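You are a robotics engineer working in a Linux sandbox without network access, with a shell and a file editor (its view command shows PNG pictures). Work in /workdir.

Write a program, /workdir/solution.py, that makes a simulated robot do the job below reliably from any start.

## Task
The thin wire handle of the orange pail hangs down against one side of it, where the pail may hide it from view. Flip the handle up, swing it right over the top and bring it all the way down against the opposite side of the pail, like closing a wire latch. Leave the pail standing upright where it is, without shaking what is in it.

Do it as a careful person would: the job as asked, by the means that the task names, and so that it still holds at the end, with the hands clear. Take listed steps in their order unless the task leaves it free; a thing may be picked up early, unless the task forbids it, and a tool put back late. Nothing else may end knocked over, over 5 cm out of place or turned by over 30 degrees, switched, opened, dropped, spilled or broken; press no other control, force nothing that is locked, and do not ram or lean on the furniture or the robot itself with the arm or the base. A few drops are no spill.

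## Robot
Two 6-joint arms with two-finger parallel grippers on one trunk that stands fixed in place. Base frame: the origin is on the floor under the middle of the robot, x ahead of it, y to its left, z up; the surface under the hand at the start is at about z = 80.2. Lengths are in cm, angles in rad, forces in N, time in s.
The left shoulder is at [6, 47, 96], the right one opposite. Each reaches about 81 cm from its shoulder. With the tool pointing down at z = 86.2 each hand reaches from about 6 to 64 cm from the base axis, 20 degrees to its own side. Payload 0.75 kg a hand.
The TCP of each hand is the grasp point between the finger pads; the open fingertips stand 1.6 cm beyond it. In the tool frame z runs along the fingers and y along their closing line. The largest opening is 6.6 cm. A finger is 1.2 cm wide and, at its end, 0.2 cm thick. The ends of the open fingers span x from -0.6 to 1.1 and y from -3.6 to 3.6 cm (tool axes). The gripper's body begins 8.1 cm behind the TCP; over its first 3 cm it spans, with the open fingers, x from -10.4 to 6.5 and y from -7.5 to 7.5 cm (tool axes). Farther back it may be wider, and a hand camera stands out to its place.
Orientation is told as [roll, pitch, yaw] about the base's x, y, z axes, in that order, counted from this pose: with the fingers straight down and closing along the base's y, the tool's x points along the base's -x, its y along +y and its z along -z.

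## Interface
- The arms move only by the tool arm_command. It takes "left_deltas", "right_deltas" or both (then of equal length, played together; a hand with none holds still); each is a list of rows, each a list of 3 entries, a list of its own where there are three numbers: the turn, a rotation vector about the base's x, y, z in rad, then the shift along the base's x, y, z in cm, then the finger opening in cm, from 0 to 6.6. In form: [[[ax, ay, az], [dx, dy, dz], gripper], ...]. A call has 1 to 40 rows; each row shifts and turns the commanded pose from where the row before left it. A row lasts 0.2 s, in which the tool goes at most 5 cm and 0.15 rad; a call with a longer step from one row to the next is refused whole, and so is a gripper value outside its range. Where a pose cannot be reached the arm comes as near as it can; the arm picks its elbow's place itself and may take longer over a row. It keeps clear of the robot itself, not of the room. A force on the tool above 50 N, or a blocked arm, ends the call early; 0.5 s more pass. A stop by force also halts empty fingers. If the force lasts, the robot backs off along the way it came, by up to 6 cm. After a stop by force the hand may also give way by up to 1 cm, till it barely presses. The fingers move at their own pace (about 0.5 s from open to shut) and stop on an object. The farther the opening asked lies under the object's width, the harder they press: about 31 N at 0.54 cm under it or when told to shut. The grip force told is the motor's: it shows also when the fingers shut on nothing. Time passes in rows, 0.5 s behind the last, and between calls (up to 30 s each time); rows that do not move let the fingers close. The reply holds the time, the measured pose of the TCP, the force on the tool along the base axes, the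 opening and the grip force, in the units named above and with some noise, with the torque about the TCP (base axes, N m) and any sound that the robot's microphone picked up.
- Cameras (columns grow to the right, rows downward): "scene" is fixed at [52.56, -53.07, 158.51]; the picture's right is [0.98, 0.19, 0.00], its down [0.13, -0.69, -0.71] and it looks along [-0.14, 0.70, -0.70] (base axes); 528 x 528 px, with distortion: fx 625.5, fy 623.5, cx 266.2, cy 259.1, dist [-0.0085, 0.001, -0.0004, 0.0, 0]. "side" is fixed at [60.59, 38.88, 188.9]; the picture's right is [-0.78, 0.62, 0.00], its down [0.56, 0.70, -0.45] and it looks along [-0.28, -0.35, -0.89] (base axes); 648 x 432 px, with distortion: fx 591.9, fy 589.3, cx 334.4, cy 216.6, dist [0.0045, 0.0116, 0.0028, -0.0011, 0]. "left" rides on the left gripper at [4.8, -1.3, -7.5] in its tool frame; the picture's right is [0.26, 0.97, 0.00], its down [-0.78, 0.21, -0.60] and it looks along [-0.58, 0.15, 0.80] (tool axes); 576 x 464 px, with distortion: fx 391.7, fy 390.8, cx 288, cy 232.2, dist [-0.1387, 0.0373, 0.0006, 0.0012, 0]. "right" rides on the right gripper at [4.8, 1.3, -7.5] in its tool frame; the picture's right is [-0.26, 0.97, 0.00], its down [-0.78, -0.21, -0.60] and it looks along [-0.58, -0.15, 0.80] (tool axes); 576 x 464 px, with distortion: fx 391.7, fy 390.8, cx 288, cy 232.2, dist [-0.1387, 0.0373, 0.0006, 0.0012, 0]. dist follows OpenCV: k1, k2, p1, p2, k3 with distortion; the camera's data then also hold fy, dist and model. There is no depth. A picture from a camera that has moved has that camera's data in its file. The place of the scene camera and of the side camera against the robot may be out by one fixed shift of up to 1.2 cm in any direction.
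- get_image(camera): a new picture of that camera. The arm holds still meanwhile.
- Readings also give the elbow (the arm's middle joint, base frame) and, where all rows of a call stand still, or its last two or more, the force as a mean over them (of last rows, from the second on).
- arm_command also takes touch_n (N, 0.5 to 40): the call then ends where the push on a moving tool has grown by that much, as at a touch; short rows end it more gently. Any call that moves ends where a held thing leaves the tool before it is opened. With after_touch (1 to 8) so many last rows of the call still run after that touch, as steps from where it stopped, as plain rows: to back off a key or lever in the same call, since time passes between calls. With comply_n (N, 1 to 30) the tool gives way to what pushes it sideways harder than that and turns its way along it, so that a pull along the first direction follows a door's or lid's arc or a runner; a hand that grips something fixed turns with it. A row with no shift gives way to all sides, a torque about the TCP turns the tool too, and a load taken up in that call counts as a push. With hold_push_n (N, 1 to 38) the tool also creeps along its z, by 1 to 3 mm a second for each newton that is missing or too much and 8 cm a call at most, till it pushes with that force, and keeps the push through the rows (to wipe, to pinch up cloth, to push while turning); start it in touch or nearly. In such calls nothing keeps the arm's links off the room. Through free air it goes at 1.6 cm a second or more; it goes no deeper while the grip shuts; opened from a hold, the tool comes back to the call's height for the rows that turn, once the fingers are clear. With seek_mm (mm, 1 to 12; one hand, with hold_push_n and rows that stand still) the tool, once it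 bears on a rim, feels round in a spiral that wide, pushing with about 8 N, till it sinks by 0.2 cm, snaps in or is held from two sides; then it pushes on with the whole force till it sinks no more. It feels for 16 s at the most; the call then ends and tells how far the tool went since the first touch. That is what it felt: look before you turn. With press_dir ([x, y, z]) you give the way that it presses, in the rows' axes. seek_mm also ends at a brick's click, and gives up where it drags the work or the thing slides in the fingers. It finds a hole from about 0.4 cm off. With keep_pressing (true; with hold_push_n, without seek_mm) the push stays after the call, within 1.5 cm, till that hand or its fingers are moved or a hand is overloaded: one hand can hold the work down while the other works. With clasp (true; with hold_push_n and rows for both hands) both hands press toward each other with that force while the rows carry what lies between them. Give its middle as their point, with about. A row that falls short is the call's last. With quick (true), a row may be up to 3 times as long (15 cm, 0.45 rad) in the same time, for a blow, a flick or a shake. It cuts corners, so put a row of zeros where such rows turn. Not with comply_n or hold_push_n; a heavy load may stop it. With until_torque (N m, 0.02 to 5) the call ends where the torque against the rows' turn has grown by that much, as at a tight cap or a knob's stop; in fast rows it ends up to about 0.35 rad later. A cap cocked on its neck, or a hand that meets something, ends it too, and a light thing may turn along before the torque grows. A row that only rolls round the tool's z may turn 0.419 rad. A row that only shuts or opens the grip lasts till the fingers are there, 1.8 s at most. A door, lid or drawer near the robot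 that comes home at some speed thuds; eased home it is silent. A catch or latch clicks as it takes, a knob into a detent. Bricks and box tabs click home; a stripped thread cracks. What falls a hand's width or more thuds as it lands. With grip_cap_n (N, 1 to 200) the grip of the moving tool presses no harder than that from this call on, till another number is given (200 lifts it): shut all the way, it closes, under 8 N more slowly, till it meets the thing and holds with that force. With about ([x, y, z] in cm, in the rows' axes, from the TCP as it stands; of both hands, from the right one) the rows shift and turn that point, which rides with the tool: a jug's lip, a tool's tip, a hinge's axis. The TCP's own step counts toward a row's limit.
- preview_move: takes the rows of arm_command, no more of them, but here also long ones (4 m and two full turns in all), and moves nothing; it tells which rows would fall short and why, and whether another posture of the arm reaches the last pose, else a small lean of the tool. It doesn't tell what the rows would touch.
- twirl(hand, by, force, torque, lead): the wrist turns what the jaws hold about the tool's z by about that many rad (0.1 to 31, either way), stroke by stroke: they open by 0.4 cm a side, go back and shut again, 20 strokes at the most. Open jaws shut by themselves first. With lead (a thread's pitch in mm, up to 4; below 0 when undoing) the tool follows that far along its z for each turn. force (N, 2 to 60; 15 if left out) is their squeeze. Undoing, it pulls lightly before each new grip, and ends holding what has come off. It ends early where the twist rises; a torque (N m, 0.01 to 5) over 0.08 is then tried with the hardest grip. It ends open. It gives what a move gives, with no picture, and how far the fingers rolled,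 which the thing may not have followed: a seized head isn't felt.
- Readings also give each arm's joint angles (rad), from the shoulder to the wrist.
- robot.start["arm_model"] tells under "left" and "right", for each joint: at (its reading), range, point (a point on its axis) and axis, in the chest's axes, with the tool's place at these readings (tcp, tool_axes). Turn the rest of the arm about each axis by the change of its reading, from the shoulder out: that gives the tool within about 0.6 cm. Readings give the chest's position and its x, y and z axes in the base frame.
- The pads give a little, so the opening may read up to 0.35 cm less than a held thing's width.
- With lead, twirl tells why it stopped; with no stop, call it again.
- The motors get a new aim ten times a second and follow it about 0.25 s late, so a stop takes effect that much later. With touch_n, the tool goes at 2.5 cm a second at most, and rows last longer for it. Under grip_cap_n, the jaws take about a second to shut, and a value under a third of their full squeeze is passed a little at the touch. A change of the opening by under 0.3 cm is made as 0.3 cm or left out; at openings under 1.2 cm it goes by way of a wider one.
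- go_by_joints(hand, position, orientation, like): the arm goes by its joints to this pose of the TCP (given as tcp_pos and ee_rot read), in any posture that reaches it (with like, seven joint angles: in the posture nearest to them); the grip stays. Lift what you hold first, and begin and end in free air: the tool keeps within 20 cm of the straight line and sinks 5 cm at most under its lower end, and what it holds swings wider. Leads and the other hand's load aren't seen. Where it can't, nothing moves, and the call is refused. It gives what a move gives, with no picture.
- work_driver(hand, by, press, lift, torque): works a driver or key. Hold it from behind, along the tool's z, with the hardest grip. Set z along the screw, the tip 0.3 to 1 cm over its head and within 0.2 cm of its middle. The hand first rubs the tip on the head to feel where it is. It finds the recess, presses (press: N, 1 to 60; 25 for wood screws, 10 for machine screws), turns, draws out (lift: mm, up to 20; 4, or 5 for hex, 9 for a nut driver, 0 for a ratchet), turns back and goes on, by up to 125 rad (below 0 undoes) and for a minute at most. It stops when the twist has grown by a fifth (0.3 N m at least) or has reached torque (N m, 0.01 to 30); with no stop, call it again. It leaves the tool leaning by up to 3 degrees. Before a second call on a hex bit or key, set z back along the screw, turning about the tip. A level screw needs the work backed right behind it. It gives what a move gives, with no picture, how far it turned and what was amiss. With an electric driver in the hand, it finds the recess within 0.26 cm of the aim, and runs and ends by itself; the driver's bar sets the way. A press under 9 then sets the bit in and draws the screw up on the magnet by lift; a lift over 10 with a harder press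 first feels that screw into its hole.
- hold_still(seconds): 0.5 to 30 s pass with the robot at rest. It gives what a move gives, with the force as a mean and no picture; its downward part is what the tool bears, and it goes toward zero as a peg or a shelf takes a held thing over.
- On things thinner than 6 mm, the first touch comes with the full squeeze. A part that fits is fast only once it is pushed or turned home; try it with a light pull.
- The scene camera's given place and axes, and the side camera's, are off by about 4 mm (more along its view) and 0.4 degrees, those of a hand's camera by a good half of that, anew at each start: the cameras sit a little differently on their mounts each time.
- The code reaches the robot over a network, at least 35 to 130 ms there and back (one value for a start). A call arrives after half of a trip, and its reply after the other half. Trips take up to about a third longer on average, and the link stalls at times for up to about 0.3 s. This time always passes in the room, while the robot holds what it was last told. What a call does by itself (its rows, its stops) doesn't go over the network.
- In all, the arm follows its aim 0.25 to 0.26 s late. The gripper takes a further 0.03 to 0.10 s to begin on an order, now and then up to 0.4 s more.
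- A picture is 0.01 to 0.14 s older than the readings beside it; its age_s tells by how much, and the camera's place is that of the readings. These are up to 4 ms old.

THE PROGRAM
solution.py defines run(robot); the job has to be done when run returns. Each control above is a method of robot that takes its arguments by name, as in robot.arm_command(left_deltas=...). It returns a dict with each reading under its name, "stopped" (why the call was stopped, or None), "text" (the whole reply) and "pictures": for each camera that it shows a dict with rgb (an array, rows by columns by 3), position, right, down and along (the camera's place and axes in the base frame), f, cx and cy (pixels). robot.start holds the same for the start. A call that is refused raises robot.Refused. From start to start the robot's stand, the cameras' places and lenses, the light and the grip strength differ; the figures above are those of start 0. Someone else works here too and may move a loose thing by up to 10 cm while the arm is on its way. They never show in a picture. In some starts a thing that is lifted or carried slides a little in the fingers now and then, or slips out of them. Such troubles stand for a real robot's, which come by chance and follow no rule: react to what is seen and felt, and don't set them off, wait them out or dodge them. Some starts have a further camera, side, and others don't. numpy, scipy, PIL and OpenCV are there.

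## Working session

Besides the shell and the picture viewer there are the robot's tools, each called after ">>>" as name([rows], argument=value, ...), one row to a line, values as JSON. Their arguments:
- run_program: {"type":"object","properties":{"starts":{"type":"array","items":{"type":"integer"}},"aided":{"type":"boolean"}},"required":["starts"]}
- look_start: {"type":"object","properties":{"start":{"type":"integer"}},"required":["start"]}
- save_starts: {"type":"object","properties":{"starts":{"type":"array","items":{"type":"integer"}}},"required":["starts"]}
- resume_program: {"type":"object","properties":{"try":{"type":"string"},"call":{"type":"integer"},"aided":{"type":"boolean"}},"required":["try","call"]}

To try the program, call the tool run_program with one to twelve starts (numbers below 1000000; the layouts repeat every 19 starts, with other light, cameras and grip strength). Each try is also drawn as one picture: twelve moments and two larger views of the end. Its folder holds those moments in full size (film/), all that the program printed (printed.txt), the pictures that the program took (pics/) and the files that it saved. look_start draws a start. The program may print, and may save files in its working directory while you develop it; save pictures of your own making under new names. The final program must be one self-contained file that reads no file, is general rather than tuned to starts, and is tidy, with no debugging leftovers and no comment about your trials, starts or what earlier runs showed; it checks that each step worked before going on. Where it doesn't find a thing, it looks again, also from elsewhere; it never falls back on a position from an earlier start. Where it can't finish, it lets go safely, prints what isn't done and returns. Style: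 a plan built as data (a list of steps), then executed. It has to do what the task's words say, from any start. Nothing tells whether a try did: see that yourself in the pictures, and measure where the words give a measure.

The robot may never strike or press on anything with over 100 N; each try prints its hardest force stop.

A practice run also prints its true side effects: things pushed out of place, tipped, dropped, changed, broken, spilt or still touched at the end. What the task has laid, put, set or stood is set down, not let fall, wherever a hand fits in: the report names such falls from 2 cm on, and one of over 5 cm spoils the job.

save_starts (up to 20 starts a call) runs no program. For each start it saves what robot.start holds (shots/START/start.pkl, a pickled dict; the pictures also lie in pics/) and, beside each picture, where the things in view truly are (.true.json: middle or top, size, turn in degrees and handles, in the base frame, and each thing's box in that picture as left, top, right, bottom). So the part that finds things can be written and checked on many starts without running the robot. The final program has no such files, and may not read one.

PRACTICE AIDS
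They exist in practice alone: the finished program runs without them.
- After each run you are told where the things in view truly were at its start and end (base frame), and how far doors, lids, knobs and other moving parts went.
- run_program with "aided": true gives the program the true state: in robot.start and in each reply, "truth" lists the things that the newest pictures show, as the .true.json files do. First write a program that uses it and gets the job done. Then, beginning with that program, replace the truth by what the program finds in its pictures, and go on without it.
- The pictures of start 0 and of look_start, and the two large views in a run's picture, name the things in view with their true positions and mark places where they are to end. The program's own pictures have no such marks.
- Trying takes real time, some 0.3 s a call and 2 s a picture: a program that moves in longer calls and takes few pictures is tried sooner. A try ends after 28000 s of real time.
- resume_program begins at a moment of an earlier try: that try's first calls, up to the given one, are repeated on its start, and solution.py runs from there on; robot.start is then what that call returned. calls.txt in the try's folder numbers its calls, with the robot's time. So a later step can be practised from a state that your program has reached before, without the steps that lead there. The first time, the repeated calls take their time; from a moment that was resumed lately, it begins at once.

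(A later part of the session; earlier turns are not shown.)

```bash
cd /workdir && cat mk.py && wc -l src/*.py && cat src/a_head.py src/g_job.py
```

```text
import glob,sys
def text(): return '\n\n'.join(open(f).read() for f in sorted(glob.glob('/workdir/src/*.py')))
if __name__=='__main__':
    t=text();open('/workdir/sol.py','w').write(t)
    if len(sys.argv)>1:
        open('/workdir/solution.py','w').write(t if sys.argv[1]=='final' else t+open('/workdir/'+sys.argv[1]).read())
   39 src/a_head.py
  100 src/b_model.py
  142 src/c_view.py
  113 src/d_pail.py
  107 src/e_arm.py
   45 src/f_fork.py
  274 src/g_job.py
  820 total
"""Swing the wire bail of the orange pail over the top to its opposite side.

One hand comes in along the hinge and takes a leg of the bail loosely between
its fingers, as in a fork.  It carries the wire round the hinge and lays it
against the far wall, so the pail itself is never held or pushed.

Lengths are in cm and angles in rad, unless a name or a comment says degrees.
"""
from collections import namedtuple

import cv2
import numpy as np
from scipy.ndimage import gaussian_filter1d, map_coordinates, maximum_filter1d
from scipy.spatial.transform import Rotation

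X, Y, Z = np.eye(3)
DEG = np.pi / 180


class Trouble(Exception):
    """A step did not have the effect that it should have."""


# ---------------------------------------------------------------- geometry

def unit(v):
    return v / np.maximum(np.linalg.norm(v, axis=-1, keepdims=True), 1e-12)


def rotation(vector):
    return Rotation.from_rotvec(vector).as_matrix()


def rotation_vector(matrix):
    return Rotation.from_matrix(matrix).as_rotvec()


def ring(radius, height, azimuth):
    return np.stack(np.broadcast_arrays(radius * np.cos(azimuth), radius * np.sin(azimuth), height), -1)
# ---------------------------------------------------------------- the job

# Joint angles that serve either arm: fingers toward the middle, and fingers down to look over the bench.
SIDEWAYS_POSTURE = np.array([0.3, 0.7, 0.0, 1.2, 1.2, 1.2, 1.2])
LOOKOUTS = [np.array([turn, -0.25, 0.0, 1.35, 0.0, 1.7, 0.0]) for turn in (0.0, 0.5, 0.8, 1.1)]
LEAST_ELBOW_BEND, ROLL_RESERVE = 0.55, 7 * DEG
OVERVIEW_ANGLES, OVERVIEW_BACK = np.array([20, -30, 55]) * DEG, 18.0
FREE_SPEED, NEAR_SPEED, CARRY_SPEED = 12.0, 2.0, 3.0        # cm a second
LOWEST_EMPTY = 125 * DEG                                    # lower, an empty fork would press on a resting bail
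CLEAR_OF_WIRE = 3.0                                         # this far back, the fingers are out of its way
LEAST_POINTS, LEAST_WIRE_POINTS, LEAST_SHARE = 20, 9, 0.42  # what a sighting needs in order to count
MOST_SLIDE = 3.0                                            # a pail that goes farther has caught on the hand
MOST_LEAD = 0.4                                             # the fork stays this near to its place on the wire
ATTEMPTS = 5


def steps_between(start, end, longest):
    return np.linspace(start, end, int(np.ceil(abs(end - start) / longest)) + 1)[1:]


def overview_posture(grip, state):
    """The joint angles at the first overview; None if the arm cannot do the whole swing in this way."""
    arm = grip.arm
    first, _ = arm.solve(fork_pose(grip, state, OVERVIEW_ANGLES[0], OVERVIEW_BACK), SIDEWAYS_POSTURE)
    for end in (BAIL_REST, -BAIL_REST):
        joints = first
        for angle in steps_between(OVERVIEW_ANGLES[0], end, 25 * DEG):
            joints, miss = arm.solve(fork_pose(grip, state, angle), joints)
            if miss > 0.05 or joints[3] < LEAST_ELBOW_BEND or abs(joints[-1]) > arm.limits[1, -1] - ROLL_RESERVE:
                return None
    return first


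class Job:
    """What is known of the pail and of the working hand, and the steps that act on them."""

    def __init__(self, robot):
        self.robot = robot
        self.arms = {name: Arm(robot, name) for name in ("left", "right")}
        self.fixed_cameras = [camera for camera in robot.start["pictures"] if camera not in self.arms]
        self.mount_shifts = {name: [] for name in self.arms}
        self.state, self.covariance = np.zeros(8), None
        self.seen_from = None               # the TCP at the last look
        self.stood_at = None                # the pail's place when the wire was taken
        self.stood_in = {}                  # the state in each fixed camera at that time
        self.slide = np.zeros(3)            # how far the pail has slid since then
        self.way = None                     # the sign of the bail's angle at the end
        self.grip = None
        self.angle = self.back = None       # the fork's place while the hand is at the pail
        self.done = False

    # -------- looking

    def view(self, camera):
        picture = self.robot.get_image(camera=camera)["pictures"][camera]
        if camera not in self.arms:
            return View(picture)
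        arm, shifts = self.arms[camera], self.mount_shifts[camera]
        shift = fit_mount(View(picture, arm.tool, arm.opening)) if arm.opening > WIDE_OPEN - 0.3 else None
        if shift is not None:
            shifts.append(shift)
        return View(picture, arm.tool, arm.opening, np.median(shifts or [np.zeros(3)], axis=0))

    def sight(self, cameras):
        """The state that each of these cameras shows, for those that see the pail."""
        sightings = {camera: find_pail(self.view(camera)) for camera in cameras}
        return {camera: sighting.state for camera, sighting in sightings.items() if sighting}

    def search(self, cameras):
        """The hinge's middle as these cameras show it; None if none of them does."""
        places = [state[CENTRE] for state in self.sight(cameras).values()]
        return np.mean(places, axis=0) if places else None

    def watch(self):
        """Measure how far the pail has slid since the wire was taken, by the fixed cameras if they see it."""
        slides = []
        for camera, stood in self.stood_in.items():
            expected = stood + np.r_[self.slide, np.zeros(5)]
            sighting = fit_pail(self.view(camera), expected, expected, spread([1, 1, 0.001], 1, 1, 1),
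                                WIDE_SEARCH, False)
            if sighting.body >= 3 * LEAST_POINTS:
                slides.append(sighting.state[CENTRE] - stood[CENTRE])
        self.slide = np.mean(slides or [self.state[CENTRE] - self.stood_at], axis=0) * (X + Y)
        if np.linalg.norm(self.slide) > MOST_SLIDE:
            raise Trouble("the pail is being dragged along")

    def loosened(self, view, doubt):
        """The covariance after the hand's move to this view, with the bail's angle known to doubt degrees."""
        covariance = self.covariance.copy()
        covariance[BAIL] = covariance[:, BAIL] = 0
        return covariance + spread(0.15 + 0.015 * np.linalg.norm(view.tool[0] - self.seen_from), 1.5, doubt, 0.4)

    def adopt(self, view, sighting):
        self.state, self.covariance, self.seen_from = sighting.state.copy(), sighting.covariance, view.tool[0]

    def look(self, bail, doubt):
        """Refine the state by the hand's camera, and tell whether the wire shows near the angle bail."""
        view, standing_off = self.view(self.grip.arm.name), self.back >= CLEAR_OF_WIRE
        self.state[BAIL] = bail
        sighting = fit_pail(view, self.state, self.state, self.loosened(view, doubt),
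                            WIDE_SEARCH if standing_off else CLOSE_SEARCH, True)
        if standing_off and sighting.share < LEAST_SHARE:
            raise Trouble("the pail is not where it was")
        if sighting.body + sighting.wire >= LEAST_POINTS:
            self.adopt(view, sighting)
        return sighting.wire >= LEAST_WIRE_POINTS and abs(sighting.state[BAIL] - bail) < (1 + 2 * doubt) * DEG

    # -------- moving

    def place(self, angle, back, opening, speed, within, near=None):
        """Move the fork.  Where the pail has slid, aim a little toward where it stood, to lead it back."""
        self.angle, self.back = angle, back
        tcp, axes = fork_pose(self.grip, self.state, angle, back)
        lead = unit(self.slide) * min(np.linalg.norm(self.slide), MOST_LEAD)
        self.grip.arm.reach((tcp - lead, axes), opening, speed, within, near)

    def circle(self, angle, back, within=4.0):
        """Go round the hinge with open fingers, clear of the pail."""
        for between in steps_between(self.angle, angle, 45 * DEG)[:-1]:
            self.place(between, max(back, self.back), WIDE_OPEN, FREE_SPEED, 4.0)
        self.place(angle, back, WIDE_OPEN, min(back, FREE_SPEED), within)

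    def swing(self, angle):
        """Go round the hinge with the wire between the fingers."""
        for between in steps_between(self.angle, angle, 10 * DEG):
            self.place(between, 0.0, stance_at(between).opening, CARRY_SPEED, 0.4)

    def draw_out(self):
        if self.back < CLEAR_OF_WIRE:
            self.place(self.angle, CLEAR_OF_WIRE, stance_at(self.angle).opening, NEAR_SPEED, 1.0)

    def retreat(self):
        """Take the hand straight back from the pail, and then to where it began."""
        if self.angle is not None:
            self.draw_out()
            self.place(self.angle, OVERVIEW_BACK, WIDE_OPEN, FREE_SPEED, 4.0)
            self.circle(OVERVIEW_ANGLES[0], OVERVIEW_BACK)
            self.grip.arm.move(self.grip.arm.start_joints, WIDE_OPEN, FREE_SPEED)
            self.angle = self.back = None

    # -------- steps

    def survey(self):
        """Find the pail with the fixed cameras, or else with the hands' cameras from several places."""
        centre = self.search(self.fixed_cameras)
        doubt = 1.5 if centre is not None else 4.0
        for posture in LOOKOUTS:
            if centre is None:
                for arm in self.arms.values():
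                    arm.move(posture, WIDE_OPEN, FREE_SPEED)
                centre = self.search(self.fixed_cameras + list(self.arms))
        if centre is None:
            raise Trouble("the pail is not to be seen")
        self.state[CENTRE], self.state[TWIST], self.slide = centre, 0, np.zeros(3)
        self.covariance = spread(doubt, 5, 0.5, 4)

    def come_beside(self):
        """Choose the hand that can do the whole swing, and bring it to its first overview."""
        hands = [("left", 1), ("right", -1)][::1 if self.state[CENTRE][1] > 0 else -1]
        for stretch in np.arange(0, 21, 5) * DEG:
            for name, side in hands:
                self.grip = Grip(self.arms[name], side, stretch)
                posture = overview_posture(self.grip, self.state)
                if posture is not None:
                    return self.place(OVERVIEW_ANGLES[0], OVERVIEW_BACK, WIDE_OPEN, FREE_SPEED, 4.0, posture)
        raise Trouble("neither hand can follow the bail all the way round")

    def confirm(self):
        """Check that nobody has moved the pail while the arm was on its way."""
        centre = self.search(self.fixed_cameras)
        if centre is not None and np.linalg.norm(centre - self.state[CENTRE]) > 1.5 * self.covariance[0, 0] ** 0.5:
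            raise Trouble("the pail has been moved")

    def inspect(self):
        """Look at the pail from several angles, for the hinge's direction and the side of the bail."""
        overviews, self.seen_from = [], self.grip.arm.tool[0]
        for angle in OVERVIEW_ANGLES:
            if angle != self.angle:
                self.circle(angle, OVERVIEW_BACK)
            view = self.view(self.grip.arm.name)
            sighting = recognise_pail(view, self.state, self.loosened(view, 0.5))
            if sighting:
                self.adopt(view, sighting)
                overviews.append((view, sighting.state))
        if not overviews:
            raise Trouble("the pail is not where it was")
        found = find_bail(overviews, self.state[YAW])
        if found is None:
            raise Trouble("the wire is not to be seen")
        turn = found[0] - self.state[YAW]
        self.state[[YAW, BAIL]] = found
        if abs(turn) > 15 * DEG:
            raise Trouble("the hinge lies another way than the hand was set for")
        if self.stood_at is None:
            self.way = -np.sign(self.state[BAIL])
        self.done = self.state[BAIL] == self.way * BAIL_REST

    def hover(self, back, ahead=0):
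        """Hold the open fingers back from the wire, so many degrees further round, and look at it."""
        bail = self.state[BAIL]
        self.circle(bail + self.way * ahead * DEG, back, 0.1 * back)
        if not self.look(bail, 0.3):
            raise Trouble("the wire is not where it was")

    def take(self):
        """Slide the narrowed fingers over the wire."""
        self.stood_at, self.stood_in = self.state[CENTRE].copy(), self.sight(self.fixed_cameras)
        for back in (1.7, 0.0):
            self.place(self.angle, back, stance_at(self.angle).opening, NEAR_SPEED, 0.25)
            if not self.look(self.angle, 2.0):
                raise Trouble("the wire is not between the fingers")

    def carry(self, angles):
        """Swing on through these angles; against a dark wall the wire need not show at each of them."""
        seen = []
        for angle in np.array(angles) * DEG:
            if angle > self.way * self.angle:
                self.swing(self.way * angle)
                seen.append(self.look(self.angle, 3.0))
                self.watch()
        if seen and not any(seen):
            if abs(self.angle) < LOWEST_EMPTY:
                self.swing(np.sign(self.angle) * LOWEST_EMPTY)      # lowers it if it is there after all
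            raise Trouble("the wire is not between the fingers")

    def release(self):
        """Take the fingers off the wire, and check that the bail stays down by itself."""
        self.draw_out()
        self.circle(self.angle, 9.0)
        self.done = self.look(self.way * BAIL_REST, 1.5)
        if not self.done:
            raise Trouble("the bail does not lie against the pail")


# Distances are in cm back from the wire; angles are in degrees, and grow the way that the bail goes.
PLAN = [
    ("find the pail", Job.survey, {}),
    ("bring a hand beside the pail", Job.come_beside, {}),
    ("see that the pail is still there", Job.confirm, {}),
    ("find the bail", Job.inspect, {}),
    ("move to the wire", Job.hover, dict(back=14)),
    ("come nearer", Job.hover, dict(back=8)),
    ("rehearse the lift, to learn the arm's lags", Job.hover, dict(back=5, ahead=35)),
    ("stop before the wire", Job.hover, dict(back=4)),
    ("take the wire between the fingers", Job.take, {}),
    ("flip the bail up", Job.carry, dict(angles=[-122, -105])),
    ("swing the bail over the top", Job.carry, dict(angles=[-50, -25, 35, 80])),
    ("bring the bail down", Job.carry, dict(angles=[105, 124])),
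    ("lay the bail against the wall", Job.carry, dict(angles=[141])),
    ("draw the fingers out", Job.release, {}),
]


def run(robot):
    job = Job(robot)
    failures = (Trouble, robot.Refused)
    for _ in range(ATTEMPTS):
        for name, step, arguments in PLAN:
            try:
                step(job, **arguments)
            except failures as failure:
                print(f"Could not {name}: {failure}.")
                break
            if job.done:
                break
        try:
            job.retreat()
        except failures as failure:
            print(f"Could not take the hand away: {failure}.")
            break
        if job.done:
            break
    print("The bail lies against the opposite side of the pail." if job.done else
          "Not done: the bail does not lie against the opposite side of the pail.")
```

```bash
cd /workdir && cat src/b_model.py src/c_view.py src/d_pail.py
```

```text
# ---------------------------------------------------------------- shapes
# The pail's frame has its origin in the middle of the hinge, y along the hinge
# and z up.  The bail's angle counts from upright toward +x.

BENCH_Z = 80.2                      # roughly; only where the search begins
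HINGE_HEIGHT = 16.5
RIM_Z, RIM_INNER, RIM_OUTER = 2.52, 8.85, 9.55
WALL_RADIUS, WALL_TAPER = 8.98, 0.074
RIBS_Z, BAND_TOP_Z, BAND_FOOT_Z, STRIPE_Z = -0.9, -2.05, -13.6, -14.36
BAIL_HALF_WIDTH, BAIL_REACH, BAIL_FULLNESS = 10.19, 13.38, 0.727
BAIL_REST = 139 * DEG               # where the bail lies against the wall

# In the tool's frame: the edge that ends a finger, and how the finger grows behind it.
TIP_Z, TIP_MIDDLE_X, TIP_HALF_WIDTH = 1.6, 0.4, 0.5
FINGER_FLARE, FINGER_WEDGE = 0.21, 0.42
WIDE_OPEN = 6.6

ORANGE_EDGE, TEAL_STRIPE, RIM_EDGE, WIRE, FINGER_EDGE = range(5)

# Points on lines that show in a picture, each with its line's direction, the
# direction in which it looks across the line, and the kind of line.
Outline = namedtuple("Outline", "points along across kinds")


def join_outlines(parts):
    """One Outline from parts (points, along, across, kind, shown)."""
    columns = [[np.broadcast_to(value, points.shape)[shown] for value in (points, along, across)]
               + [np.full(len(points), kind)[shown]] for points, along, across, kind, shown in parts]
    return Outline(*(np.concatenate(column) for column in zip(*columns)))


def wall_radius(z):
    return WALL_RADIUS + WALL_TAPER * z


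def bail_radial(angle):
    return np.array([np.sin(angle), 0.0, np.cos(angle)])


def bail_points(angle, phase):
    """The wire, from the lug at +y (phase 0) to the lug at -y (phase pi)."""
    return (np.multiply.outer(BAIL_REACH * np.sin(phase) ** BAIL_FULLNESS, bail_radial(angle))
            + np.multiply.outer(BAIL_HALF_WIDTH * np.cos(phase), Y))


def in_sight(points, eye):
    """Which points the pail's own body does not hide from the eye."""
    rays = points + unit(eye - points) * np.arange(0.8, 25, 0.5)[:, None, None]
    z = rays[..., 2]
    body = np.where(z > RIBS_Z, RIM_OUTER, wall_radius(z) - 0.15)
    return ~((z < RIM_Z) & (np.hypot(rays[..., 0], rays[..., 1]) < body)).any(0)


def body_outline(eye):
    """The lines on the pail's body that show from the eye, in the pail's frame."""
    azimuth = np.linspace(0, 2 * np.pi, 120, endpoint=False)
    tangent = ring(1, 0, azimuth + np.pi / 2)
    facing = np.arctan2(eye[1], eye[0])
    half = np.arccos(np.clip(wall_radius(eye[2]) / np.hypot(eye[0], eye[1]), -1, 1))
    front = np.cos(azimuth - facing) > np.cos(0.9 * half)
    parts = [(ring(RIM_INNER, RIM_Z, azimuth), tangent, ring(1, 0, azimuth), RIM_EDGE,
              np.full(len(azimuth), eye[2] > RIM_Z + 4))]
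    for z, across, kind in ((BAND_TOP_Z, Z, ORANGE_EDGE), (BAND_FOOT_Z, -Z, ORANGE_EDGE),
                            (STRIPE_Z, -Z, TEAL_STRIPE)):
        points = ring(wall_radius(z), z, azimuth)
        parts.append((points, tangent, across, kind, front & in_sight(points, eye)))
    z = np.linspace(BAND_FOOT_Z + 0.4, BAND_TOP_Z - 0.4, 24)
    for flank in (facing - half, facing + half):
        points = ring(wall_radius(z), z, flank)
        parts.append((points, ring(WALL_TAPER, 1, flank), ring(1, 0, flank), ORANGE_EDGE, in_sight(points, eye)))
    return join_outlines(parts)


def wire_outline(eye, angle):
    """The stretch of the wire that shows from the eye, in the pail's frame."""
    phase = np.pi / 2 + 1.5 * np.sin(np.linspace(-1.3, 1.3, 70))
    points = bail_points(angle, phase)
    along = bail_points(angle, phase + 1e-3) - points
    return join_outlines([(points, along, bail_radial(angle + np.pi / 2), WIRE, in_sight(points, eye))])


def finger_point(side, opening, back, edge, outer):
    """A point on one of a finger's four long edges, so far back from its tip, in the tool's frame."""
    return np.stack(np.broadcast_arrays(TIP_MIDDLE_X + edge * (TIP_HALF_WIDTH + FINGER_FLARE * back),
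                                        side * (opening / 2 + outer * (0.1 + FINGER_WEDGE * back)),
                                        TIP_Z - back), -1)


def finger_outline(opening):
    """The silhouette of both fingertips as the hand's camera sees it, in the tool's frame."""
    back = np.linspace(0.2, 1.6, 12)
    every = np.ones(len(back), bool)
    parts = []
    for side in (-1, 1):
        for edge, outer, across in ((1, 1, X), (-1, 0, -side * Y)):
            points = finger_point(side, opening, back, edge, outer)
            parts.append((points, points[1] - points[0], across, FINGER_EDGE, every))
        tip = finger_point(side, opening, 0.0, np.linspace(-0.7, 0.7, len(back)), 0)
        parts.append((tip, X, -side * Y, FINGER_EDGE, every))
    return join_outlines(parts)
# ---------------------------------------------------------------- pictures

PROFILE_STEP = 0.05                 # spacing of the samples across a line


class View:
    """A picture with its camera.  Those of a hand also know the tool's pose."""

    def __init__(self, picture, tool=None, opening=WIDE_OPEN, mount_shift=np.zeros(3)):
        self.axes = np.array([picture[name] for name in ("right", "down", "along")], float)
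        self.position = np.array(picture["position"], float)
        self.focus = np.array([picture["f"], picture.get("fy", picture["f"])])
        self.middle = np.array([picture["cx"], picture["cy"]])
        self.distortion = picture.get("dist", np.zeros(5))
        rgb = cv2.GaussianBlur(np.asarray(picture["rgb"], np.float32), (0, 0), 0.7)
        self.warmth = (rgb[..., 0] - rgb[..., 1]) / (rgb.sum(-1) + 30)
        self.light = np.log(rgb.max(-1) + 10)
        self.whole = np.ones(self.light.shape, np.uint8)
        self.clear = self.whole.copy()
        self.tool, self.opening = tool, opening
        if tool is not None:
            self.position += tool[1] @ mount_shift
            self._mask_fingers()

    def _mask_fingers(self):
        tcp, axes = self.tool
        for side in (-1, 1):
            corners = np.concatenate([finger_point(side, self.opening, np.linspace(0, 7.5, 11), edge, outer)
                                      for edge in (-1, 1) for outer in (0, 1)])
            hull = cv2.convexHull(self.project(tcp + corners @ axes.T).astype(np.int32))
            cv2.fillConvexPoly(self.clear, hull, 0)
            cv2.polylines(self.clear, [hull], True, 0, 9)

    def depth(self, points):
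        return np.maximum((points - self.position) @ self.axes[2], 1.0)

    def project(self, points):
        flat = (points - self.position) @ self.axes[:2].T / self.depth(points)[..., None]
        x, y = flat[..., 0], flat[..., 1]
        k1, k2, p1, p2, k3 = self.distortion
        r2 = np.minimum(x * x + y * y, 2.0)
        radial = 1 + r2 * (k1 + r2 * (k2 + r2 * k3))
        bent = np.stack([x * radial + 2 * p1 * x * y + p2 * (r2 + 2 * x * x),
                         y * radial + 2 * p2 * x * y + p1 * (r2 + 2 * y * y)], -1)
        return bent * self.focus + self.middle

    @staticmethod
    def sample(channel, pixels, order=1):
        return map_coordinates(channel, [pixels[..., 1], pixels[..., 0]], order=order)


def line_strength(kinds, warmth, light):
    """How much each sample of a profile looks like its kind of line; 1 is just enough."""
    def at(profile, offset):
        return np.roll(profile, -round(offset / PROFILE_STEP), axis=1)

    warmth, light = (gaussian_filter1d(profile, 1.0, axis=1) for profile in (warmth, light))
    warmest_beyond = at(maximum_filter1d(warmth, 13, axis=1), 0.65)
    orange = (at(warmth, -0.25) > 0.17) & (at(warmth, -0.45) > 0.17) & (warmest_beyond < 0.15)
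    brightening = at(light, 0.1) - at(light, -0.1)
    strength = {
        ORANGE_EDGE: orange * (at(warmth, -0.1) - at(warmth, 0.1)) / 0.07,
        TEAL_STRIPE: (np.minimum(at(warmth, -0.45), at(warmth, 0.45)) - gaussian_filter1d(warmth, 3, axis=1)) / 0.06,
        RIM_EDGE: brightening / 0.04,
        WIRE: (np.minimum(at(light, -0.35), at(light, 0.35)) - gaussian_filter1d(light, 1.8, axis=1)) / 0.17,
        FINGER_EDGE: brightening * (at(light, -0.2) < np.log(120)) / 0.2,
    }
    return np.select([kinds[:, None] == kind for kind in strength], list(strength.values()))


# Per outline point: whether it lies in the picture, whether its line was found
# there, at which pixel, and the direction and scale (cm a pixel) across the line.
Matches = namedtuple("Matches", "shown found pixels normals scale")


def match_lines(view, outline, place, reach):
    """Search the picture across each line of the outline, up to reach to either side.

    place takes the outline's points to the frame in which the camera is given.
    """
    points = place(outline.points)
    pixels = view.project(points)
    along = unit(view.project(place(outline.points + 0.01 * unit(outline.along))) - pixels)
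    normals = along[:, ::-1] * [-1, 1]
    outward = view.project(place(outline.points + 0.01 * outline.across)) - pixels
    normals *= np.where((outward * normals).sum(1) < 0, -1, 1)[:, None]
    scale = view.depth(points) / view.focus[0]

    offsets = np.arange(-reach - 1, reach + 1.001, PROFILE_STEP)
    spots = pixels[:, None] + offsets[:, None] * (normals / scale[:, None])[:, None]
    usable = view.whole if FINGER_EDGE in outline.kinds else view.clear
    blocked = maximum_filter1d(view.sample(usable, spots, 0) == 0, 9, axis=1)
    strength = line_strength(outline.kinds, view.sample(view.warmth, spots), view.sample(view.light, spots))
    before, after = np.roll(strength, 1, axis=1), np.roll(strength, -1, axis=1)
    peaks = ((strength > 1) & (strength > before) & (strength >= after) & (np.minimum(before, after) > 0)
             & ~blocked & (np.abs(offsets) <= reach))
    best = (peaks * np.minimum(strength, 3) * np.exp(-(offsets / reach) ** 2)).argmax(1)
    pick = np.arange(len(best)), best
    bend = np.minimum(before[pick] - 2 * strength[pick] + after[pick], -1e-6)
    offset = offsets[best] + PROFILE_STEP * np.clip((before[pick] - after[pick]) / (2 * bend), -1, 1)
    found = peaks[pick]
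    return Matches(found | ~blocked[:, len(offsets) // 2], found,
                   pixels + normals * (offset / scale)[:, None], normals, scale)


def fit_lines(view, model, start, prior, covariance, reaches):
    """Move a model's parameters until its lines lie on those in the picture.

    model(x) gives (outline, place), where place(x, points) puts the outline's points
    into the camera's frame.  Gives the parameters, their covariance, and the kinds of
    the lines' points that should show and of those that do.
    """
    x, stiffness = np.array(start, float), np.linalg.inv(covariance)
    for reach in reaches:
        outline, place = model(x)
        match = match_lines(view, outline, lambda points: place(x, points), reach)

        def misses(state):
            apart = view.project(place(state, outline.points)) - match.pixels
            return (apart * match.normals).sum(1) * match.scale

        slopes = np.stack([misses(x + 1e-4 * e) - misses(x) for e in np.eye(len(x))], 1) / 1e-4
        for _ in range(4):
            miss = misses(x)
            weights = match.found / (1 + (miss / (0.3 * reach)) ** 2) ** 2 / (0.08 + 0.2 * reach) ** 2
            information = stiffness + slopes.T @ (weights[:, None] * slopes)
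            x = x - np.linalg.solve(information, stiffness @ (x - prior) + slopes.T @ (weights * miss))
    agree = match.found & (np.abs(misses(x)) < 0.06 + 0.5 * match.scale)
    return x, np.linalg.inv(information), outline.kinds[match.shown], outline.kinds[agree]


def fit_mount(view):
    """How far the hand's camera sits from its told place, judged by the fingertips; None if unsure."""
    tcp, axes = view.tool
    outline = finger_outline(view.opening)

    def model(_):
        return outline, lambda shift, points: tcp + (points - shift) @ axes.T

    shift, _, _, agree = fit_lines(view, model, np.zeros(3), np.zeros(3), 0.3 ** 2 * np.eye(3),
                                   (0.8, 0.6, 0.4, 0.2, 0.15))
    return shift if len(agree) > 0.75 * len(outline.kinds) else None
# ---------------------------------------------------------------- finding the pail
# The state holds the hinge's middle (in the terms of the tool's readings), the
# pail's yaw, the bail's angle, and the turn from the hand's true to its read orientation.

CENTRE, YAW, BAIL, TWIST = slice(0, 3), 3, 4, slice(5, 8)
GRID_CELL = 0.3
WIDE_SEARCH, CLOSE_SEARCH = (1.5, 1.0, 0.6, 0.4, 0.25, 0.2), (0.8, 0.6, 0.4, 0.25, 0.2)


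def spread(centre, yaw, bail, twist):
    """A covariance of the state from standard deviations (cm, degrees)."""
    return np.diag(np.r_[np.broadcast_to(centre, 3), yaw * DEG, bail * DEG, [twist * DEG] * 3] ** 2)


def pail_pose(view, state):
    """The pail's origin and axes as they appear to a camera at its told place."""
    origin, axes = state[CENTRE], rotation(state[YAW] * Z)
    if view.tool is None:
        return origin, axes
    twist = rotation(state[TWIST])
    return view.tool[0] + twist @ (origin - view.tool[0]), twist @ axes


def pail_model(view, with_wire):
    def model(state):
        origin, axes = pail_pose(view, state)
        eye = (view.position - origin) @ axes
        outline = body_outline(eye)
        if with_wire:
            outline = Outline(*map(np.concatenate, zip(outline, wire_outline(eye, state[BAIL]))))
        on_wire = (outline.kinds == WIRE)[:, None]

        def place(other, points):
            origin, axes = pail_pose(view, other)
            swung = points @ rotation((other[BAIL] - state[BAIL]) * Y).T
            return origin + np.where(on_wire, swung, points) @ axes.T
        return outline, place
    return model


# body and wire count the outline's points that agree with the picture;
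# share is the part that agrees of the body's points that should show.
Sighting = namedtuple("Sighting", "state covariance body wire share")


def fit_pail(view, start, prior, covariance, reaches, with_wire):
    state, after, shown, agree = fit_lines(view, pail_model(view, with_wire), start, prior, covariance, reaches)
    body = np.sum(agree != WIRE)
    return Sighting(state, after, body, np.sum(agree == WIRE), body / max(np.sum(shown != WIRE), 1))


def ring_score(view, grid, radius, channel, least_slope):
    """For each point of a level grid, how clearly the channel rises outward across a ring round it."""
    pixels = view.project(grid)
    slope = np.stack(np.gradient(cv2.GaussianBlur(view.sample(channel, pixels), (0, 0), 1.0))[::-1], -1)
    clear = cv2.erode(view.sample(view.clear, pixels, 0), np.ones((7, 7), np.uint8))
    slope *= (clear / (np.linalg.norm(slope, axis=-1) + least_slope))[..., None]
    ticks = np.arange(-35, 36) * GRID_CELL
    offsets = np.stack(np.meshgrid(ticks, ticks), -1)
    kernel = unit(offsets) * np.exp(-((np.linalg.norm(offsets, axis=-1, keepdims=True) - radius) / 0.35) ** 2)
    return sum(cv2.filter2D(slope[..., k], -1, kernel[..., k], borderType=cv2.BORDER_CONSTANT) for k in (0, 1))


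def likely_places(view, count=8):
    """Places of the hinge's middle at which the picture shows a rim and the top of an orange band."""
    xs, ys = np.arange(15, 105, GRID_CELL), np.arange(-70, 70, GRID_CELL)
    grid = np.stack(np.broadcast_arrays(xs[None], ys[:, None], BENCH_Z + HINGE_HEIGHT), -1)
    rim = ring_score(view, grid + RIM_Z * Z, RIM_INNER, view.light, 0.02)
    band = ring_score(view, grid + BAND_TOP_Z * Z, wall_radius(BAND_TOP_Z), view.warmth.clip(0.08, 0.25), 0.01)
    score, places = rim + 2 * band, []
    for _ in range(count):
        row, column = np.unravel_index(score.argmax(), score.shape)
        places.append(grid[row, column])
        cv2.circle(score, (int(column), int(row)), 6, float(score.min()), -1)
    return places


def find_pail(view):
    """The pail's body, searched for over the whole bench in one picture; None if it is not there."""
    states = [np.r_[place, 0, BAIL_REST, 0, 0, 0] for place in likely_places(view)]
    best = max((fit_pail(view, state, state, spread([4, 4, 1.5], 1, 1, 4), (1.2, 0.8, 0.5, 0.3), False)
                for state in states), key=lambda sighting: sighting.body)
    return best if best.body >= 70 else None


def recognise_pail(view, state, covariance):
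    """The pail's body near its expected place in a hand's picture; None if it is not there."""
    turns = np.arange(-12, 13, 3) * DEG
    starts = [state + np.r_[np.zeros(5), tilt * view.axes[0] + pan * view.axes[1]] for tilt in turns for pan in turns]
    best = max((fit_pail(view, start, state, covariance, WIDE_SEARCH, False) for start in starts),
               key=lambda sighting: sighting.body)
    return best if best.body >= 90 and best.share > 0.45 and np.linalg.norm(best.state[TWIST]) < 11 * DEG else None


def wire_evidence(view, state):
    """How many points of the wire the picture shows where the state has them."""
    origin, axes = pail_pose(view, state)
    outline = wire_outline((view.position - origin) @ axes, state[BAIL])
    if not len(outline.kinds):
        return 0
    return match_lines(view, outline, lambda points: origin + points @ axes.T, 0.3).found.sum()


def find_bail(sighted, known_yaw):
    """The yaw and the bail's angle that best explain some (view, state) pairs; None if no wire shows.

    The bail hangs on either side at any yaw, or it was left standing near the top.
    """
    guesses = [(yaw, side * BAIL_REST) for side in (1, -1) for yaw in np.arange(-90, 90, 2) * DEG]
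    guesses += [(known_yaw, angle) for angle in np.arange(-20, 21, 2) * DEG]
    evidence = gaussian_filter1d([sum(wire_evidence(view, np.r_[state[CENTRE], guess, state[TWIST]])
                                      for view, state in sighted) for guess in guesses], 0.7, output=float)
    return guesses[evidence.argmax()] if evidence.max() > 8 * len(sighted) else None
```

```bash
cd /workdir && cat src/e_arm.py src/f_fork.py dbg.py ana.py
```

```text
# ---------------------------------------------------------------- the arm

FINGERS_DOWN = np.diag([-1.0, 1.0, -1.0])   # the tool's axes at roll = pitch = yaw = 0
TURN_LENGTH = 15.0                          # cm of travel that count as much as a turn of 1 rad
ROW_SHIFT, ROW_TURN, CALL_ROWS = 4.0, 0.13, 40
LEAST_MOVE, MOST_LAG = 0.06, 6 * DEG


class Arm:
    """One arm, moved in joint space.

    A joint with friction stops short of its command by a lag that depends on the
    way it last moved.  Both lags are learnt from the readings and added in advance.
    """

    def __init__(self, robot, name):
        self.robot, self.name = robot, name
        model = robot.start["arm_model"][name]
        chest, chest_axes = np.array(robot.start["chest position"]), np.array(robot.start["chest axes"])
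        self.start_joints = np.array(model["at"])
        self.limits = np.array(model["range"]).T
        self.pivots = chest + np.array(model["point"]) @ chest_axes
        self.joint_axes = np.array(model["axis"]) @ chest_axes
        self.start_tool = (chest + np.array(model["tcp"]) @ chest_axes,
                           Rotation.from_matrix((np.array(model["tool_axes"]) @ chest_axes).T).as_matrix())
        self.lags = np.zeros((2, len(self.start_joints)))       # going down, going up
        self.heading = np.zeros(len(self.start_joints), int)
        self._read(robot.start)
        self.command = self.tool

    def _read(self, reply):
        orientation = Rotation.from_euler("xyz", reply[self.name + "_ee_rot"]).as_matrix() @ FINGERS_DOWN
        self.tool = np.array(reply[self.name + "_tcp_pos"]), orientation
        self.opening = reply[self.name + "_opening"]
        self.joints = self.solve(self.tool, reply[self.name + "_joint angles"])[0]

    def forward(self, joints):
        """The tool's pose at these joint angles, and its Jacobian."""
        turn, shift, pivots, axes = np.eye(3), np.zeros(3), [], []
        turns = rotation(self.joint_axes * (joints - self.start_joints)[:, None])
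        for pivot, axis, own in zip(self.pivots, self.joint_axes, turns):
            pivots.append(turn @ pivot + shift)
            axes.append(turn @ axis)
            shift, turn = shift + turn @ (pivot - own @ pivot), turn @ own
        tcp = turn @ self.start_tool[0] + shift
        jacobian = np.hstack([np.cross(axes, tcp - pivots), TURN_LENGTH * np.array(axes)]).T
        return (tcp, turn @ self.start_tool[1]), jacobian

    def solve(self, pose, near):
        """Joint angles for a pose in the posture of near, and by how much they miss it."""
        joints = np.array(near, float)
        for _ in range(60):
            (tcp, axes), jacobian = self.forward(joints)
            miss = np.r_[pose[0] - tcp, TURN_LENGTH * rotation_vector(pose[1] @ axes.T)]
            if np.linalg.norm(miss) < 0.005:
                break
            change = jacobian.T @ np.linalg.solve(jacobian @ jacobian.T + 0.5 * np.eye(6), miss)
            joints = np.clip(joints + change / max(1, np.abs(change).max() / 0.3), *self.limits)
        return joints, np.linalg.norm(miss)

    def move(self, goal, opening, speed):
        """Go straight in joint space to goal, at about speed cm a second."""
        start, every = self.joints, np.arange(len(goal))
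        (tcp, axes), jacobian = self.forward(goal)
        moving = np.abs(goal - start) * np.linalg.norm(jacobian, axis=0) > LEAST_MOVE
        turned = moving & ((goal > start) != self.heading)
        self.heading = np.where(turned, 1 - self.heading, self.heading)
        lag = self.lags[self.heading, every]
        length = max(np.linalg.norm(tcp - self.tool[0]),
                     TURN_LENGTH * np.linalg.norm(rotation_vector(axes @ self.tool[1].T)))
        progress = np.linspace(0, 1, int(length / (0.2 * speed)) + 2)
        if length > 4:
            progress = (1 - np.cos(np.pi * progress)) / 2
        self._send([self.forward(start + lag + part * (goal - start))[0] for part in progress], opening)

        # A miss just after a turn tells of friction; any other, of a load that shifts both lags.
        miss = moving * (goal - self.joints)
        self.lags[self.heading, every] += np.where(turned, 0.9, 0.7) * miss
        self.lags[1 - self.heading, every] += np.where(turned, 0.0, 0.7) * miss
        self.lags = np.clip(self.lags, -MOST_LAG, MOST_LAG)

    def _send(self, poses, opening):
        rows = []
        for tcp, axes in poses:
            shift, turn = tcp - self.command[0], rotation_vector(axes @ self.command[1].T)
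            count = int(max(np.linalg.norm(shift) / ROW_SHIFT, np.linalg.norm(turn) / ROW_TURN)) + 1
            rows += [[(turn / count).tolist(), (shift / count).tolist(), float(opening)]] * count
            self.command = tcp, axes
        for first in range(0, len(rows), CALL_ROWS):
            reply = self.robot.arm_command(**{self.name + "_deltas": rows[first:first + CALL_ROWS]})
            self._read(reply)
            if reply["stopped"]:
                self.command = self.tool
                raise Trouble(f"the {self.name} arm was stopped: {reply['stopped']}")

    def reach(self, pose, opening, speed, within, near=None):
        """Bring the tool to a pose, and correct it till it is within that many cm."""
        goal, miss = self.solve(pose, self.joints if near is None else near)
        if miss > 0.3:
            raise Trouble(f"the {self.name} arm cannot reach there")
        for _ in range(5):
            self.move(goal, opening, speed)
            off = np.linalg.norm(self.tool[0] - pose[0])
            if off < within:
                return
        if off > within + 0.5:
            raise Trouble(f"the {self.name} hand stays {off:.1f} cm off its goal")
# ---------------------------------------------------------------- the fork
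# How the hand holds the wire at each angle of the bail.  The fingers point along the
# hinge, leaning toward +x and pitching down, and roll so that the tool's x points away
# from the hinge.  They reach past the wire by depth, and have it nearer to the finger
# that bears it by offset.  So as not to shove a light pail, they stay on one spot of
# the wire, and lie nearly level where it weighs most on them.

HOLD_PHASE = 30.7 * DEG
STANCES = np.array([
    # angle depth  roll  lean pitch opening offset  (degrees, cm)
    [-139,   0.8,  -125,   -5,   11,    2.6,  -0.9],
    [-125,   1.0,  -116,   -5,    6,    2.4,  -0.8],
    [-90,    1.0,   -86,    0,    2,    2.0,  -0.7],
    [-45,    1.0,   -43,    4,    8,    1.6,  -0.5],
    [-12,    1.0,   -12,    8,   11,    1.3,  -0.3],
    [12,     1.0,    11,   10,   11,    1.3,   0.3],
    [45,     1.0,    42,   13,    8,    1.6,   0.5],
    [90,     1.05,   86,   15,    1,    2.0,   0.6],
    [125,    1.0,   107,   15,    5,    2.5,   0.6],
    [139,    0.85,  111,   15,   10,    2.7,   0.65],
]) * [DEG, 1, DEG, DEG, DEG, 1, 1]

Stance = namedtuple("Stance", "angle depth roll lean pitch opening offset")

# The arm, the side of the pail that it works on (+1 is +y), and how much more
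# than the table says it leans on the far side to get its wrist within reach.
Grip = namedtuple("Grip", "arm side stretch")


def stance_at(angle):
    return Stance(*(np.interp(angle, STANCES[:, 0], column) for column in STANCES.T))


def fork_pose(grip, state, angle, back=0.0):
    """The tool's pose for the bail at this angle, drawn back along the fingers by back."""
    stance = stance_at(angle)
    lean = stance.lean + grip.stretch * np.clip(0.5 + angle / np.pi, 0, 1)
    level = X * np.sin(lean) - grip.side * Y * np.cos(lean)
    fingers = level * np.cos(stance.pitch) - Z * np.sin(stance.pitch)
    closing = unit(np.cross(fingers, bail_radial(stance.roll)))
    axes = np.column_stack([np.cross(closing, fingers), closing, fingers])
    wire = bail_points(angle, HOLD_PHASE) * [1, grip.side, 1]
    tcp = wire - axes @ [TIP_MIDDLE_X, -grip.side * stance.offset, TIP_Z - stance.depth + back]
    yaw = rotation(state[YAW] * Z)
    return state[CENTRE] + yaw @ tcp, rotation(state[TWIST]) @ yaw @ axes


# ---- debug wrapper
import pickle as _pickle, traceback as _tb
np.set_printoptions(precision=2,suppress=True,linewidth=170)
class Rec:
    def __init__(s,robot): s._r=robot;s.log=[];s.start=robot.start;s.Refused=robot.Refused;s.truth=None;s._t(robot.start);s.time=0
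    def _t(s,r):
        for t in r.get('truth') or []:
            if t['name']=='wire bail': s.truth=t
    def __getattr__(s,n):
        def f(**k):
            r=getattr(s._r,n)(**k);s.log.append((n,k,r));s._t(r);s.time=r.get('time',s.time);return r
        return f
    def note(s,*a): s.log.append(('note',a,None))
_run=run;_fit=fit_pail;_rec=None
def fit_pail(view,start,prior,covariance,reaches,with_wire):
    s=_fit(view,start,prior,covariance,reaches,with_wire)
    if with_wire and _rec is not None:
        t=_rec.truth;_rec.note('fit',start.copy(),prior.copy(),covariance.copy(),s.state.copy(),view.tool,view.opening,view.position)
        print(f'   look#{len([1 for e in _rec.log if e[0]!="note"])} t={_rec.time:.0f} body {s.body} wire {s.wire} share {s.share:.2f} centre',s.state[:3],'d',s.state[:3]-prior[:3],'yaw,bail,twist',s.state[3:]/DEG,
              *(['| true',np.array(t['pivot']),round(np.degrees(np.arctan2(t['axis'][0],-t['axis'][1])),1),-t['now']] if t else []))
    return s
_reach=Arm.reach;_move=Arm.move
def _m(self,goal,opening,speed):
    start=self.joints.copy();_move(self,goal,opening,speed);_rec.note('move',self.name,start,goal.copy(),self.joints.copy(),self.lags.copy(),self.heading.copy(),self.command)
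    self.__dict__.setdefault('_offs',[]).append(np.linalg.norm(self.tool[0]-self.forward(goal)[0][0]))
def _r(self,pose,*a,**k):
    self._offs=[]
    try:_reach(self,pose,*a,**k)
    finally:
        if max(self._offs+[0])>.45:print('      reach',np.array(self._offs))
Arm.move=_m;Arm.reach=_r
_watch=Job.watch
def _w(self):
    global fit_pail
    keep=fit_pail;got=[]
    def f(*a):
        s=keep(*a);got.append(s);return s
    fit_pail=f
    try:_watch(self)
    finally:fit_pail=keep
    t0=[t for t in _rec.start.get('truth') or [] if t['name']=='wire bail']
    print('         slide',self.slide[:2],'true',(np.array(_rec.truth['pivot'])-t0[0]['pivot'])[:2] if t0 else None,[(c,int(s.body),round(float(s.share),2),(s.state-z)[:2].round(2).tolist()) for (c,z),s in zip(self.stood_in.items(),got)])
Job.watch=_w
def _wrap(name,f):
    def g(job,**k):
        print('==',name,k);r=f(job,**k)
        if f.__name__ in('survey','come_beside'):print('   state',job.state[:3],job.state[3:]/DEG,job.grip and (job.grip.arm.name,job.grip.stretch/DEG))
        return r
    return g
PLAN[:]=[(n,_wrap(n,f),a) for n,f,a in PLAN]
def run(robot):
    global _rec
    _rec=Rec(robot)
    try:_run(_rec)
    except Exception:print(_tb.format_exc())
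    finally:_pickle.dump((_rec.start,_rec.log),open('log.pkl','wb'));print('.'*1500)
import sys,pickle,glob,numpy as np
np.set_printoptions(precision=2,suppress=True,linewidth=170)
for run in sorted(glob.glob(f'/workdir/runs/{sys.argv[1]}*')):
    try: st,log=pickle.load(open(run+'/log.pkl','rb'))
    except Exception as e: print(run,e);continue
    n=0;last=None;out=[];T=0
    for e in log:
        if e[0]=='note':continue
        n+=1;r=e[2];T=r.get('time',T)
        t={x['name']:x for x in r.get('truth') or []}
        for l in r['text'].split('\n'):
            if any(w in l for w in('sound','hear','click','thud','stopped')):out.append(f'   #{n} {l}')
        if 'wire bail' in t:
            b=t['wire bail'];cur=np.r_[b['pivot'],b['axis']]
            if last is not None and np.abs(cur-last).max()>1e-6:out.append(f'   #{n} t={T} bail {-b["now"]} moved {cur-last}')
            last=cur
    print(run.split('/')[-1],'calls',n,'time',T);print('\n'.join(out))
```

```bash
cd /workdir && cat runs/025_start203/printed.txt | cut -c1-220 | head -90
```

```text
== find the pail {}
   state [48.95 -1.34 97.27] [0. 0. 0. 0. 0.] None
== bring a hand beside the pail {}
   state [48.95 -1.34 97.27] [0. 0. 0. 0. 0.] ('right', np.float64(0.0))
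== see that the pail is still there {}
== find the bail {}
      reach [1.57]
== move to the wire {'back': 14}
      reach [0.5]
   look#15 t=28 body 89 wire 28 share 0.78 centre [48.85 -1.45 96.68] d [-0.32 -0.31 -0.31] yaw,bail,twist [  0.08 138.99  -1.25   1.18  -2.18] | true [49.1 -1.1 97.2] 0.0 139.0
== come nearer {'back': 8}
   look#17 t=30 body 75 wire 34 share 0.73 centre [48.9  -1.47 96.69] d [ 0.05 -0.02  0.01] yaw,bail,twist [ -0.06 138.95  -1.22   1.08  -2.11] | true [49.1 -1.1 97.2] 0.0 139.0
== rehearse the lift, to learn the arm's lags {'back': 5, 'ahead': 35}
   look#19 t=32 body 60 wire 34 share 0.63 centre [48.94 -1.41 96.76] d [0.03 0.06 0.07] yaw,bail,twist [  0.15 138.96  -1.11   1.31  -2.2 ] | true [49.1 -1.1 97.2] 0.0 139.0
== stop before the wire {'back': 4}
   look#22 t=35 body 61 wire 29 share 0.67 centre [48.94 -1.48 96.75] d [-0.   -0.07 -0.01] yaw,bail,twist [ -0.1  138.95  -1.23   1.16  -2.32] | true [49.1 -1.1 97.2] 0.0 139.0
== take the wire between the fingers {}
   look#26 t=38 body 34 wire 31 share 0.49 centre [48.94 -1.49 96.73] d [ 0.   -0.01 -0.02] yaw,bail,twist [ -0.   139.13  -1.33   1.05  -2.3 ] | true [49.1 -1.1 97.2] 0.0 139.0
   look#28 t=39 body 31 wire 31 share 0.50 centre [48.97 -1.47 96.74] d [0.03 0.02 0.02] yaw,bail,twist [  0.05 139.24  -1.45   0.95  -2.29] | true [49.1 -1.1 97.2] 0.0 139.0
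== flip the bail up {'angles': [-122, -105]}
   look#31 t=42 body 28 wire 31 share 0.47 centre [48.85 -1.45 96.72] d [-0.12  0.01 -0.03] yaw,bail,twist [  1.16 122.82  -1.52   0.79  -2.24] | true [49.  -0.8 97.2] 0.6 122.4
         slide [-0.12  0.3 ] true [-0.1  0.3] [('scene', 158, 0.69, [-0.12, 0.31]), ('side', 135, 0.79, [-0.12, 0.3])]
   look#36 t=45 body 22 wire 29 share 0.59 centre [48.84 -1.46 96.67] d [-0.01 -0.   -0.05] yaw,bail,twist [  1.54 106.93  -1.82   0.91  -2.19] | true [49.  -0.8 97.2] 0.6 107.2
         slide [-0.16  0.28] true [-0.1  0.3] [('scene', 160, 0.7, [-0.16, 0.28]), ('side', 135, 0.79, [-0.16, 0.27])]
== swing the bail over the top {'angles': [-50, -25, 35, 80]}
   look#45 t=55 body 9 wire 21 share 0.21 centre [48.53 -1.35 96.72] d [-0.31  0.11  0.06] yaw,bail,twist [ 1.21 53.72 -1.82  1.14 -2.2 ] | true [48.6 -0.6 97.2] -1.1 56.1
         slide [-0.59  0.52] true [-0.5  0.5] [('scene', 160, 0.7, [-0.59, 0.52]), ('side', 134, 0.8, [-0.6, 0.51])]
   look#51 t=60 body 13 wire 4 share 0.22 centre [48.59 -1.57 96.69] d [ 0.06 -0.22 -0.04] yaw,bail,twist [ 1.39 24.43 -1.92  1.14 -2.36] | true [48.2 -0.3 97.2] -2.3 35.6
         slide [-0.92  0.78] true [-0.9  0.8] [('scene', 157, 0.69, [-0.92, 0.78]), ('side', 132, 0.8, [-0.93, 0.77])]
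   look#60 t=70 body 72 wire 2 share 0.82 centre [48.47 -0.73 97.02] d [-0.06  0.62  0.3 ] yaw,bail,twist [ -0.07 -34.42  -1.34   1.27  -0.76] | true [48.2 -0.3 97.2] -2.3 -28.7
         slide [-0.91  0.77] true [-0.9  0.8] [('scene', 149, 0.65, [-0.9, 0.77]), ('side', 130, 0.78, [-0.93, 0.78])]
   look#68 t=78 body 49 wire 18 share 0.61 centre [48.38 -0.72 96.78] d [-0.09  0.01 -0.24] yaw,bail,twist [ -0.02 -79.02  -1.54   1.22  -0.78] | true [48.4 -0.3 97.2] -1.1 -77.8
         slide [-0.74  0.83] true [-0.7  0.8] [('scene', 161, 0.71, [-0.74, 0.83]), ('side', 132, 0.79, [-0.74, 0.83])]
== bring the bail down {'angles': [105, 124]}
   look#74 t=84 body 68 wire 29 share 0.76 centre [48.45 -0.53 96.66] d [ 0.08  0.19 -0.12] yaw,bail,twist [  -1.98 -106.01   -2.11    1.12   -0.59] | true [48.4 -0.3 97.2] -0.6 -105.5
         slide [-0.71  0.84] true [-0.7  0.8] [('scene', 160, 0.7, [-0.71, 0.85]), ('side', 133, 0.79, [-0.71, 0.84])]
   look#79 t=87 body 78 wire 25 share 0.90 centre [48.22 -0.44 96.66] d [-0.24  0.09 -0.01] yaw,bail,twist [  -3.42 -128.46   -2.18    0.99   -0.71] | true [48.2 -0.2 97.2] -2.9 -128.7
         slide [-0.93  0.93] true [-0.9  0.9] [('scene', 159, 0.7, [-0.92, 0.93]), ('side', 131, 0.79, [-0.94, 0.93])]
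== lay the bail against the wall {'angles': [141]}
   look#84 t=90 body 93 wire 24 share 0.90 centre [48.23 -0.48 96.69] d [ 0.01 -0.04  0.04] yaw,bail,twist [  -4.09 -138.95   -2.16    0.94   -0.74] | true [48.2 -0.2 97.2] -3.4 -139.0
         slide [-0.95  0.93] true [-0.9  0.9] [('scene', 155, 0.68, [-0.95, 0.93]), ('side', 129, 0.78, [-0.96, 0.93])]
== draw the fingers out {}
   look#89 t=94 body 109 wire 25 share 0.80 centre [48.26 -0.38 96.74] d [0.03 0.09 0.04] yaw,bail,twist [  -3.48 -138.88   -2.1     0.79   -1.24] | true [48.2 -0.2 97.2] -3.4 -139.0
      reach [0.82]
The bail lies against the opposite side of the pail.
............................................................................................................................................................................................................................
```

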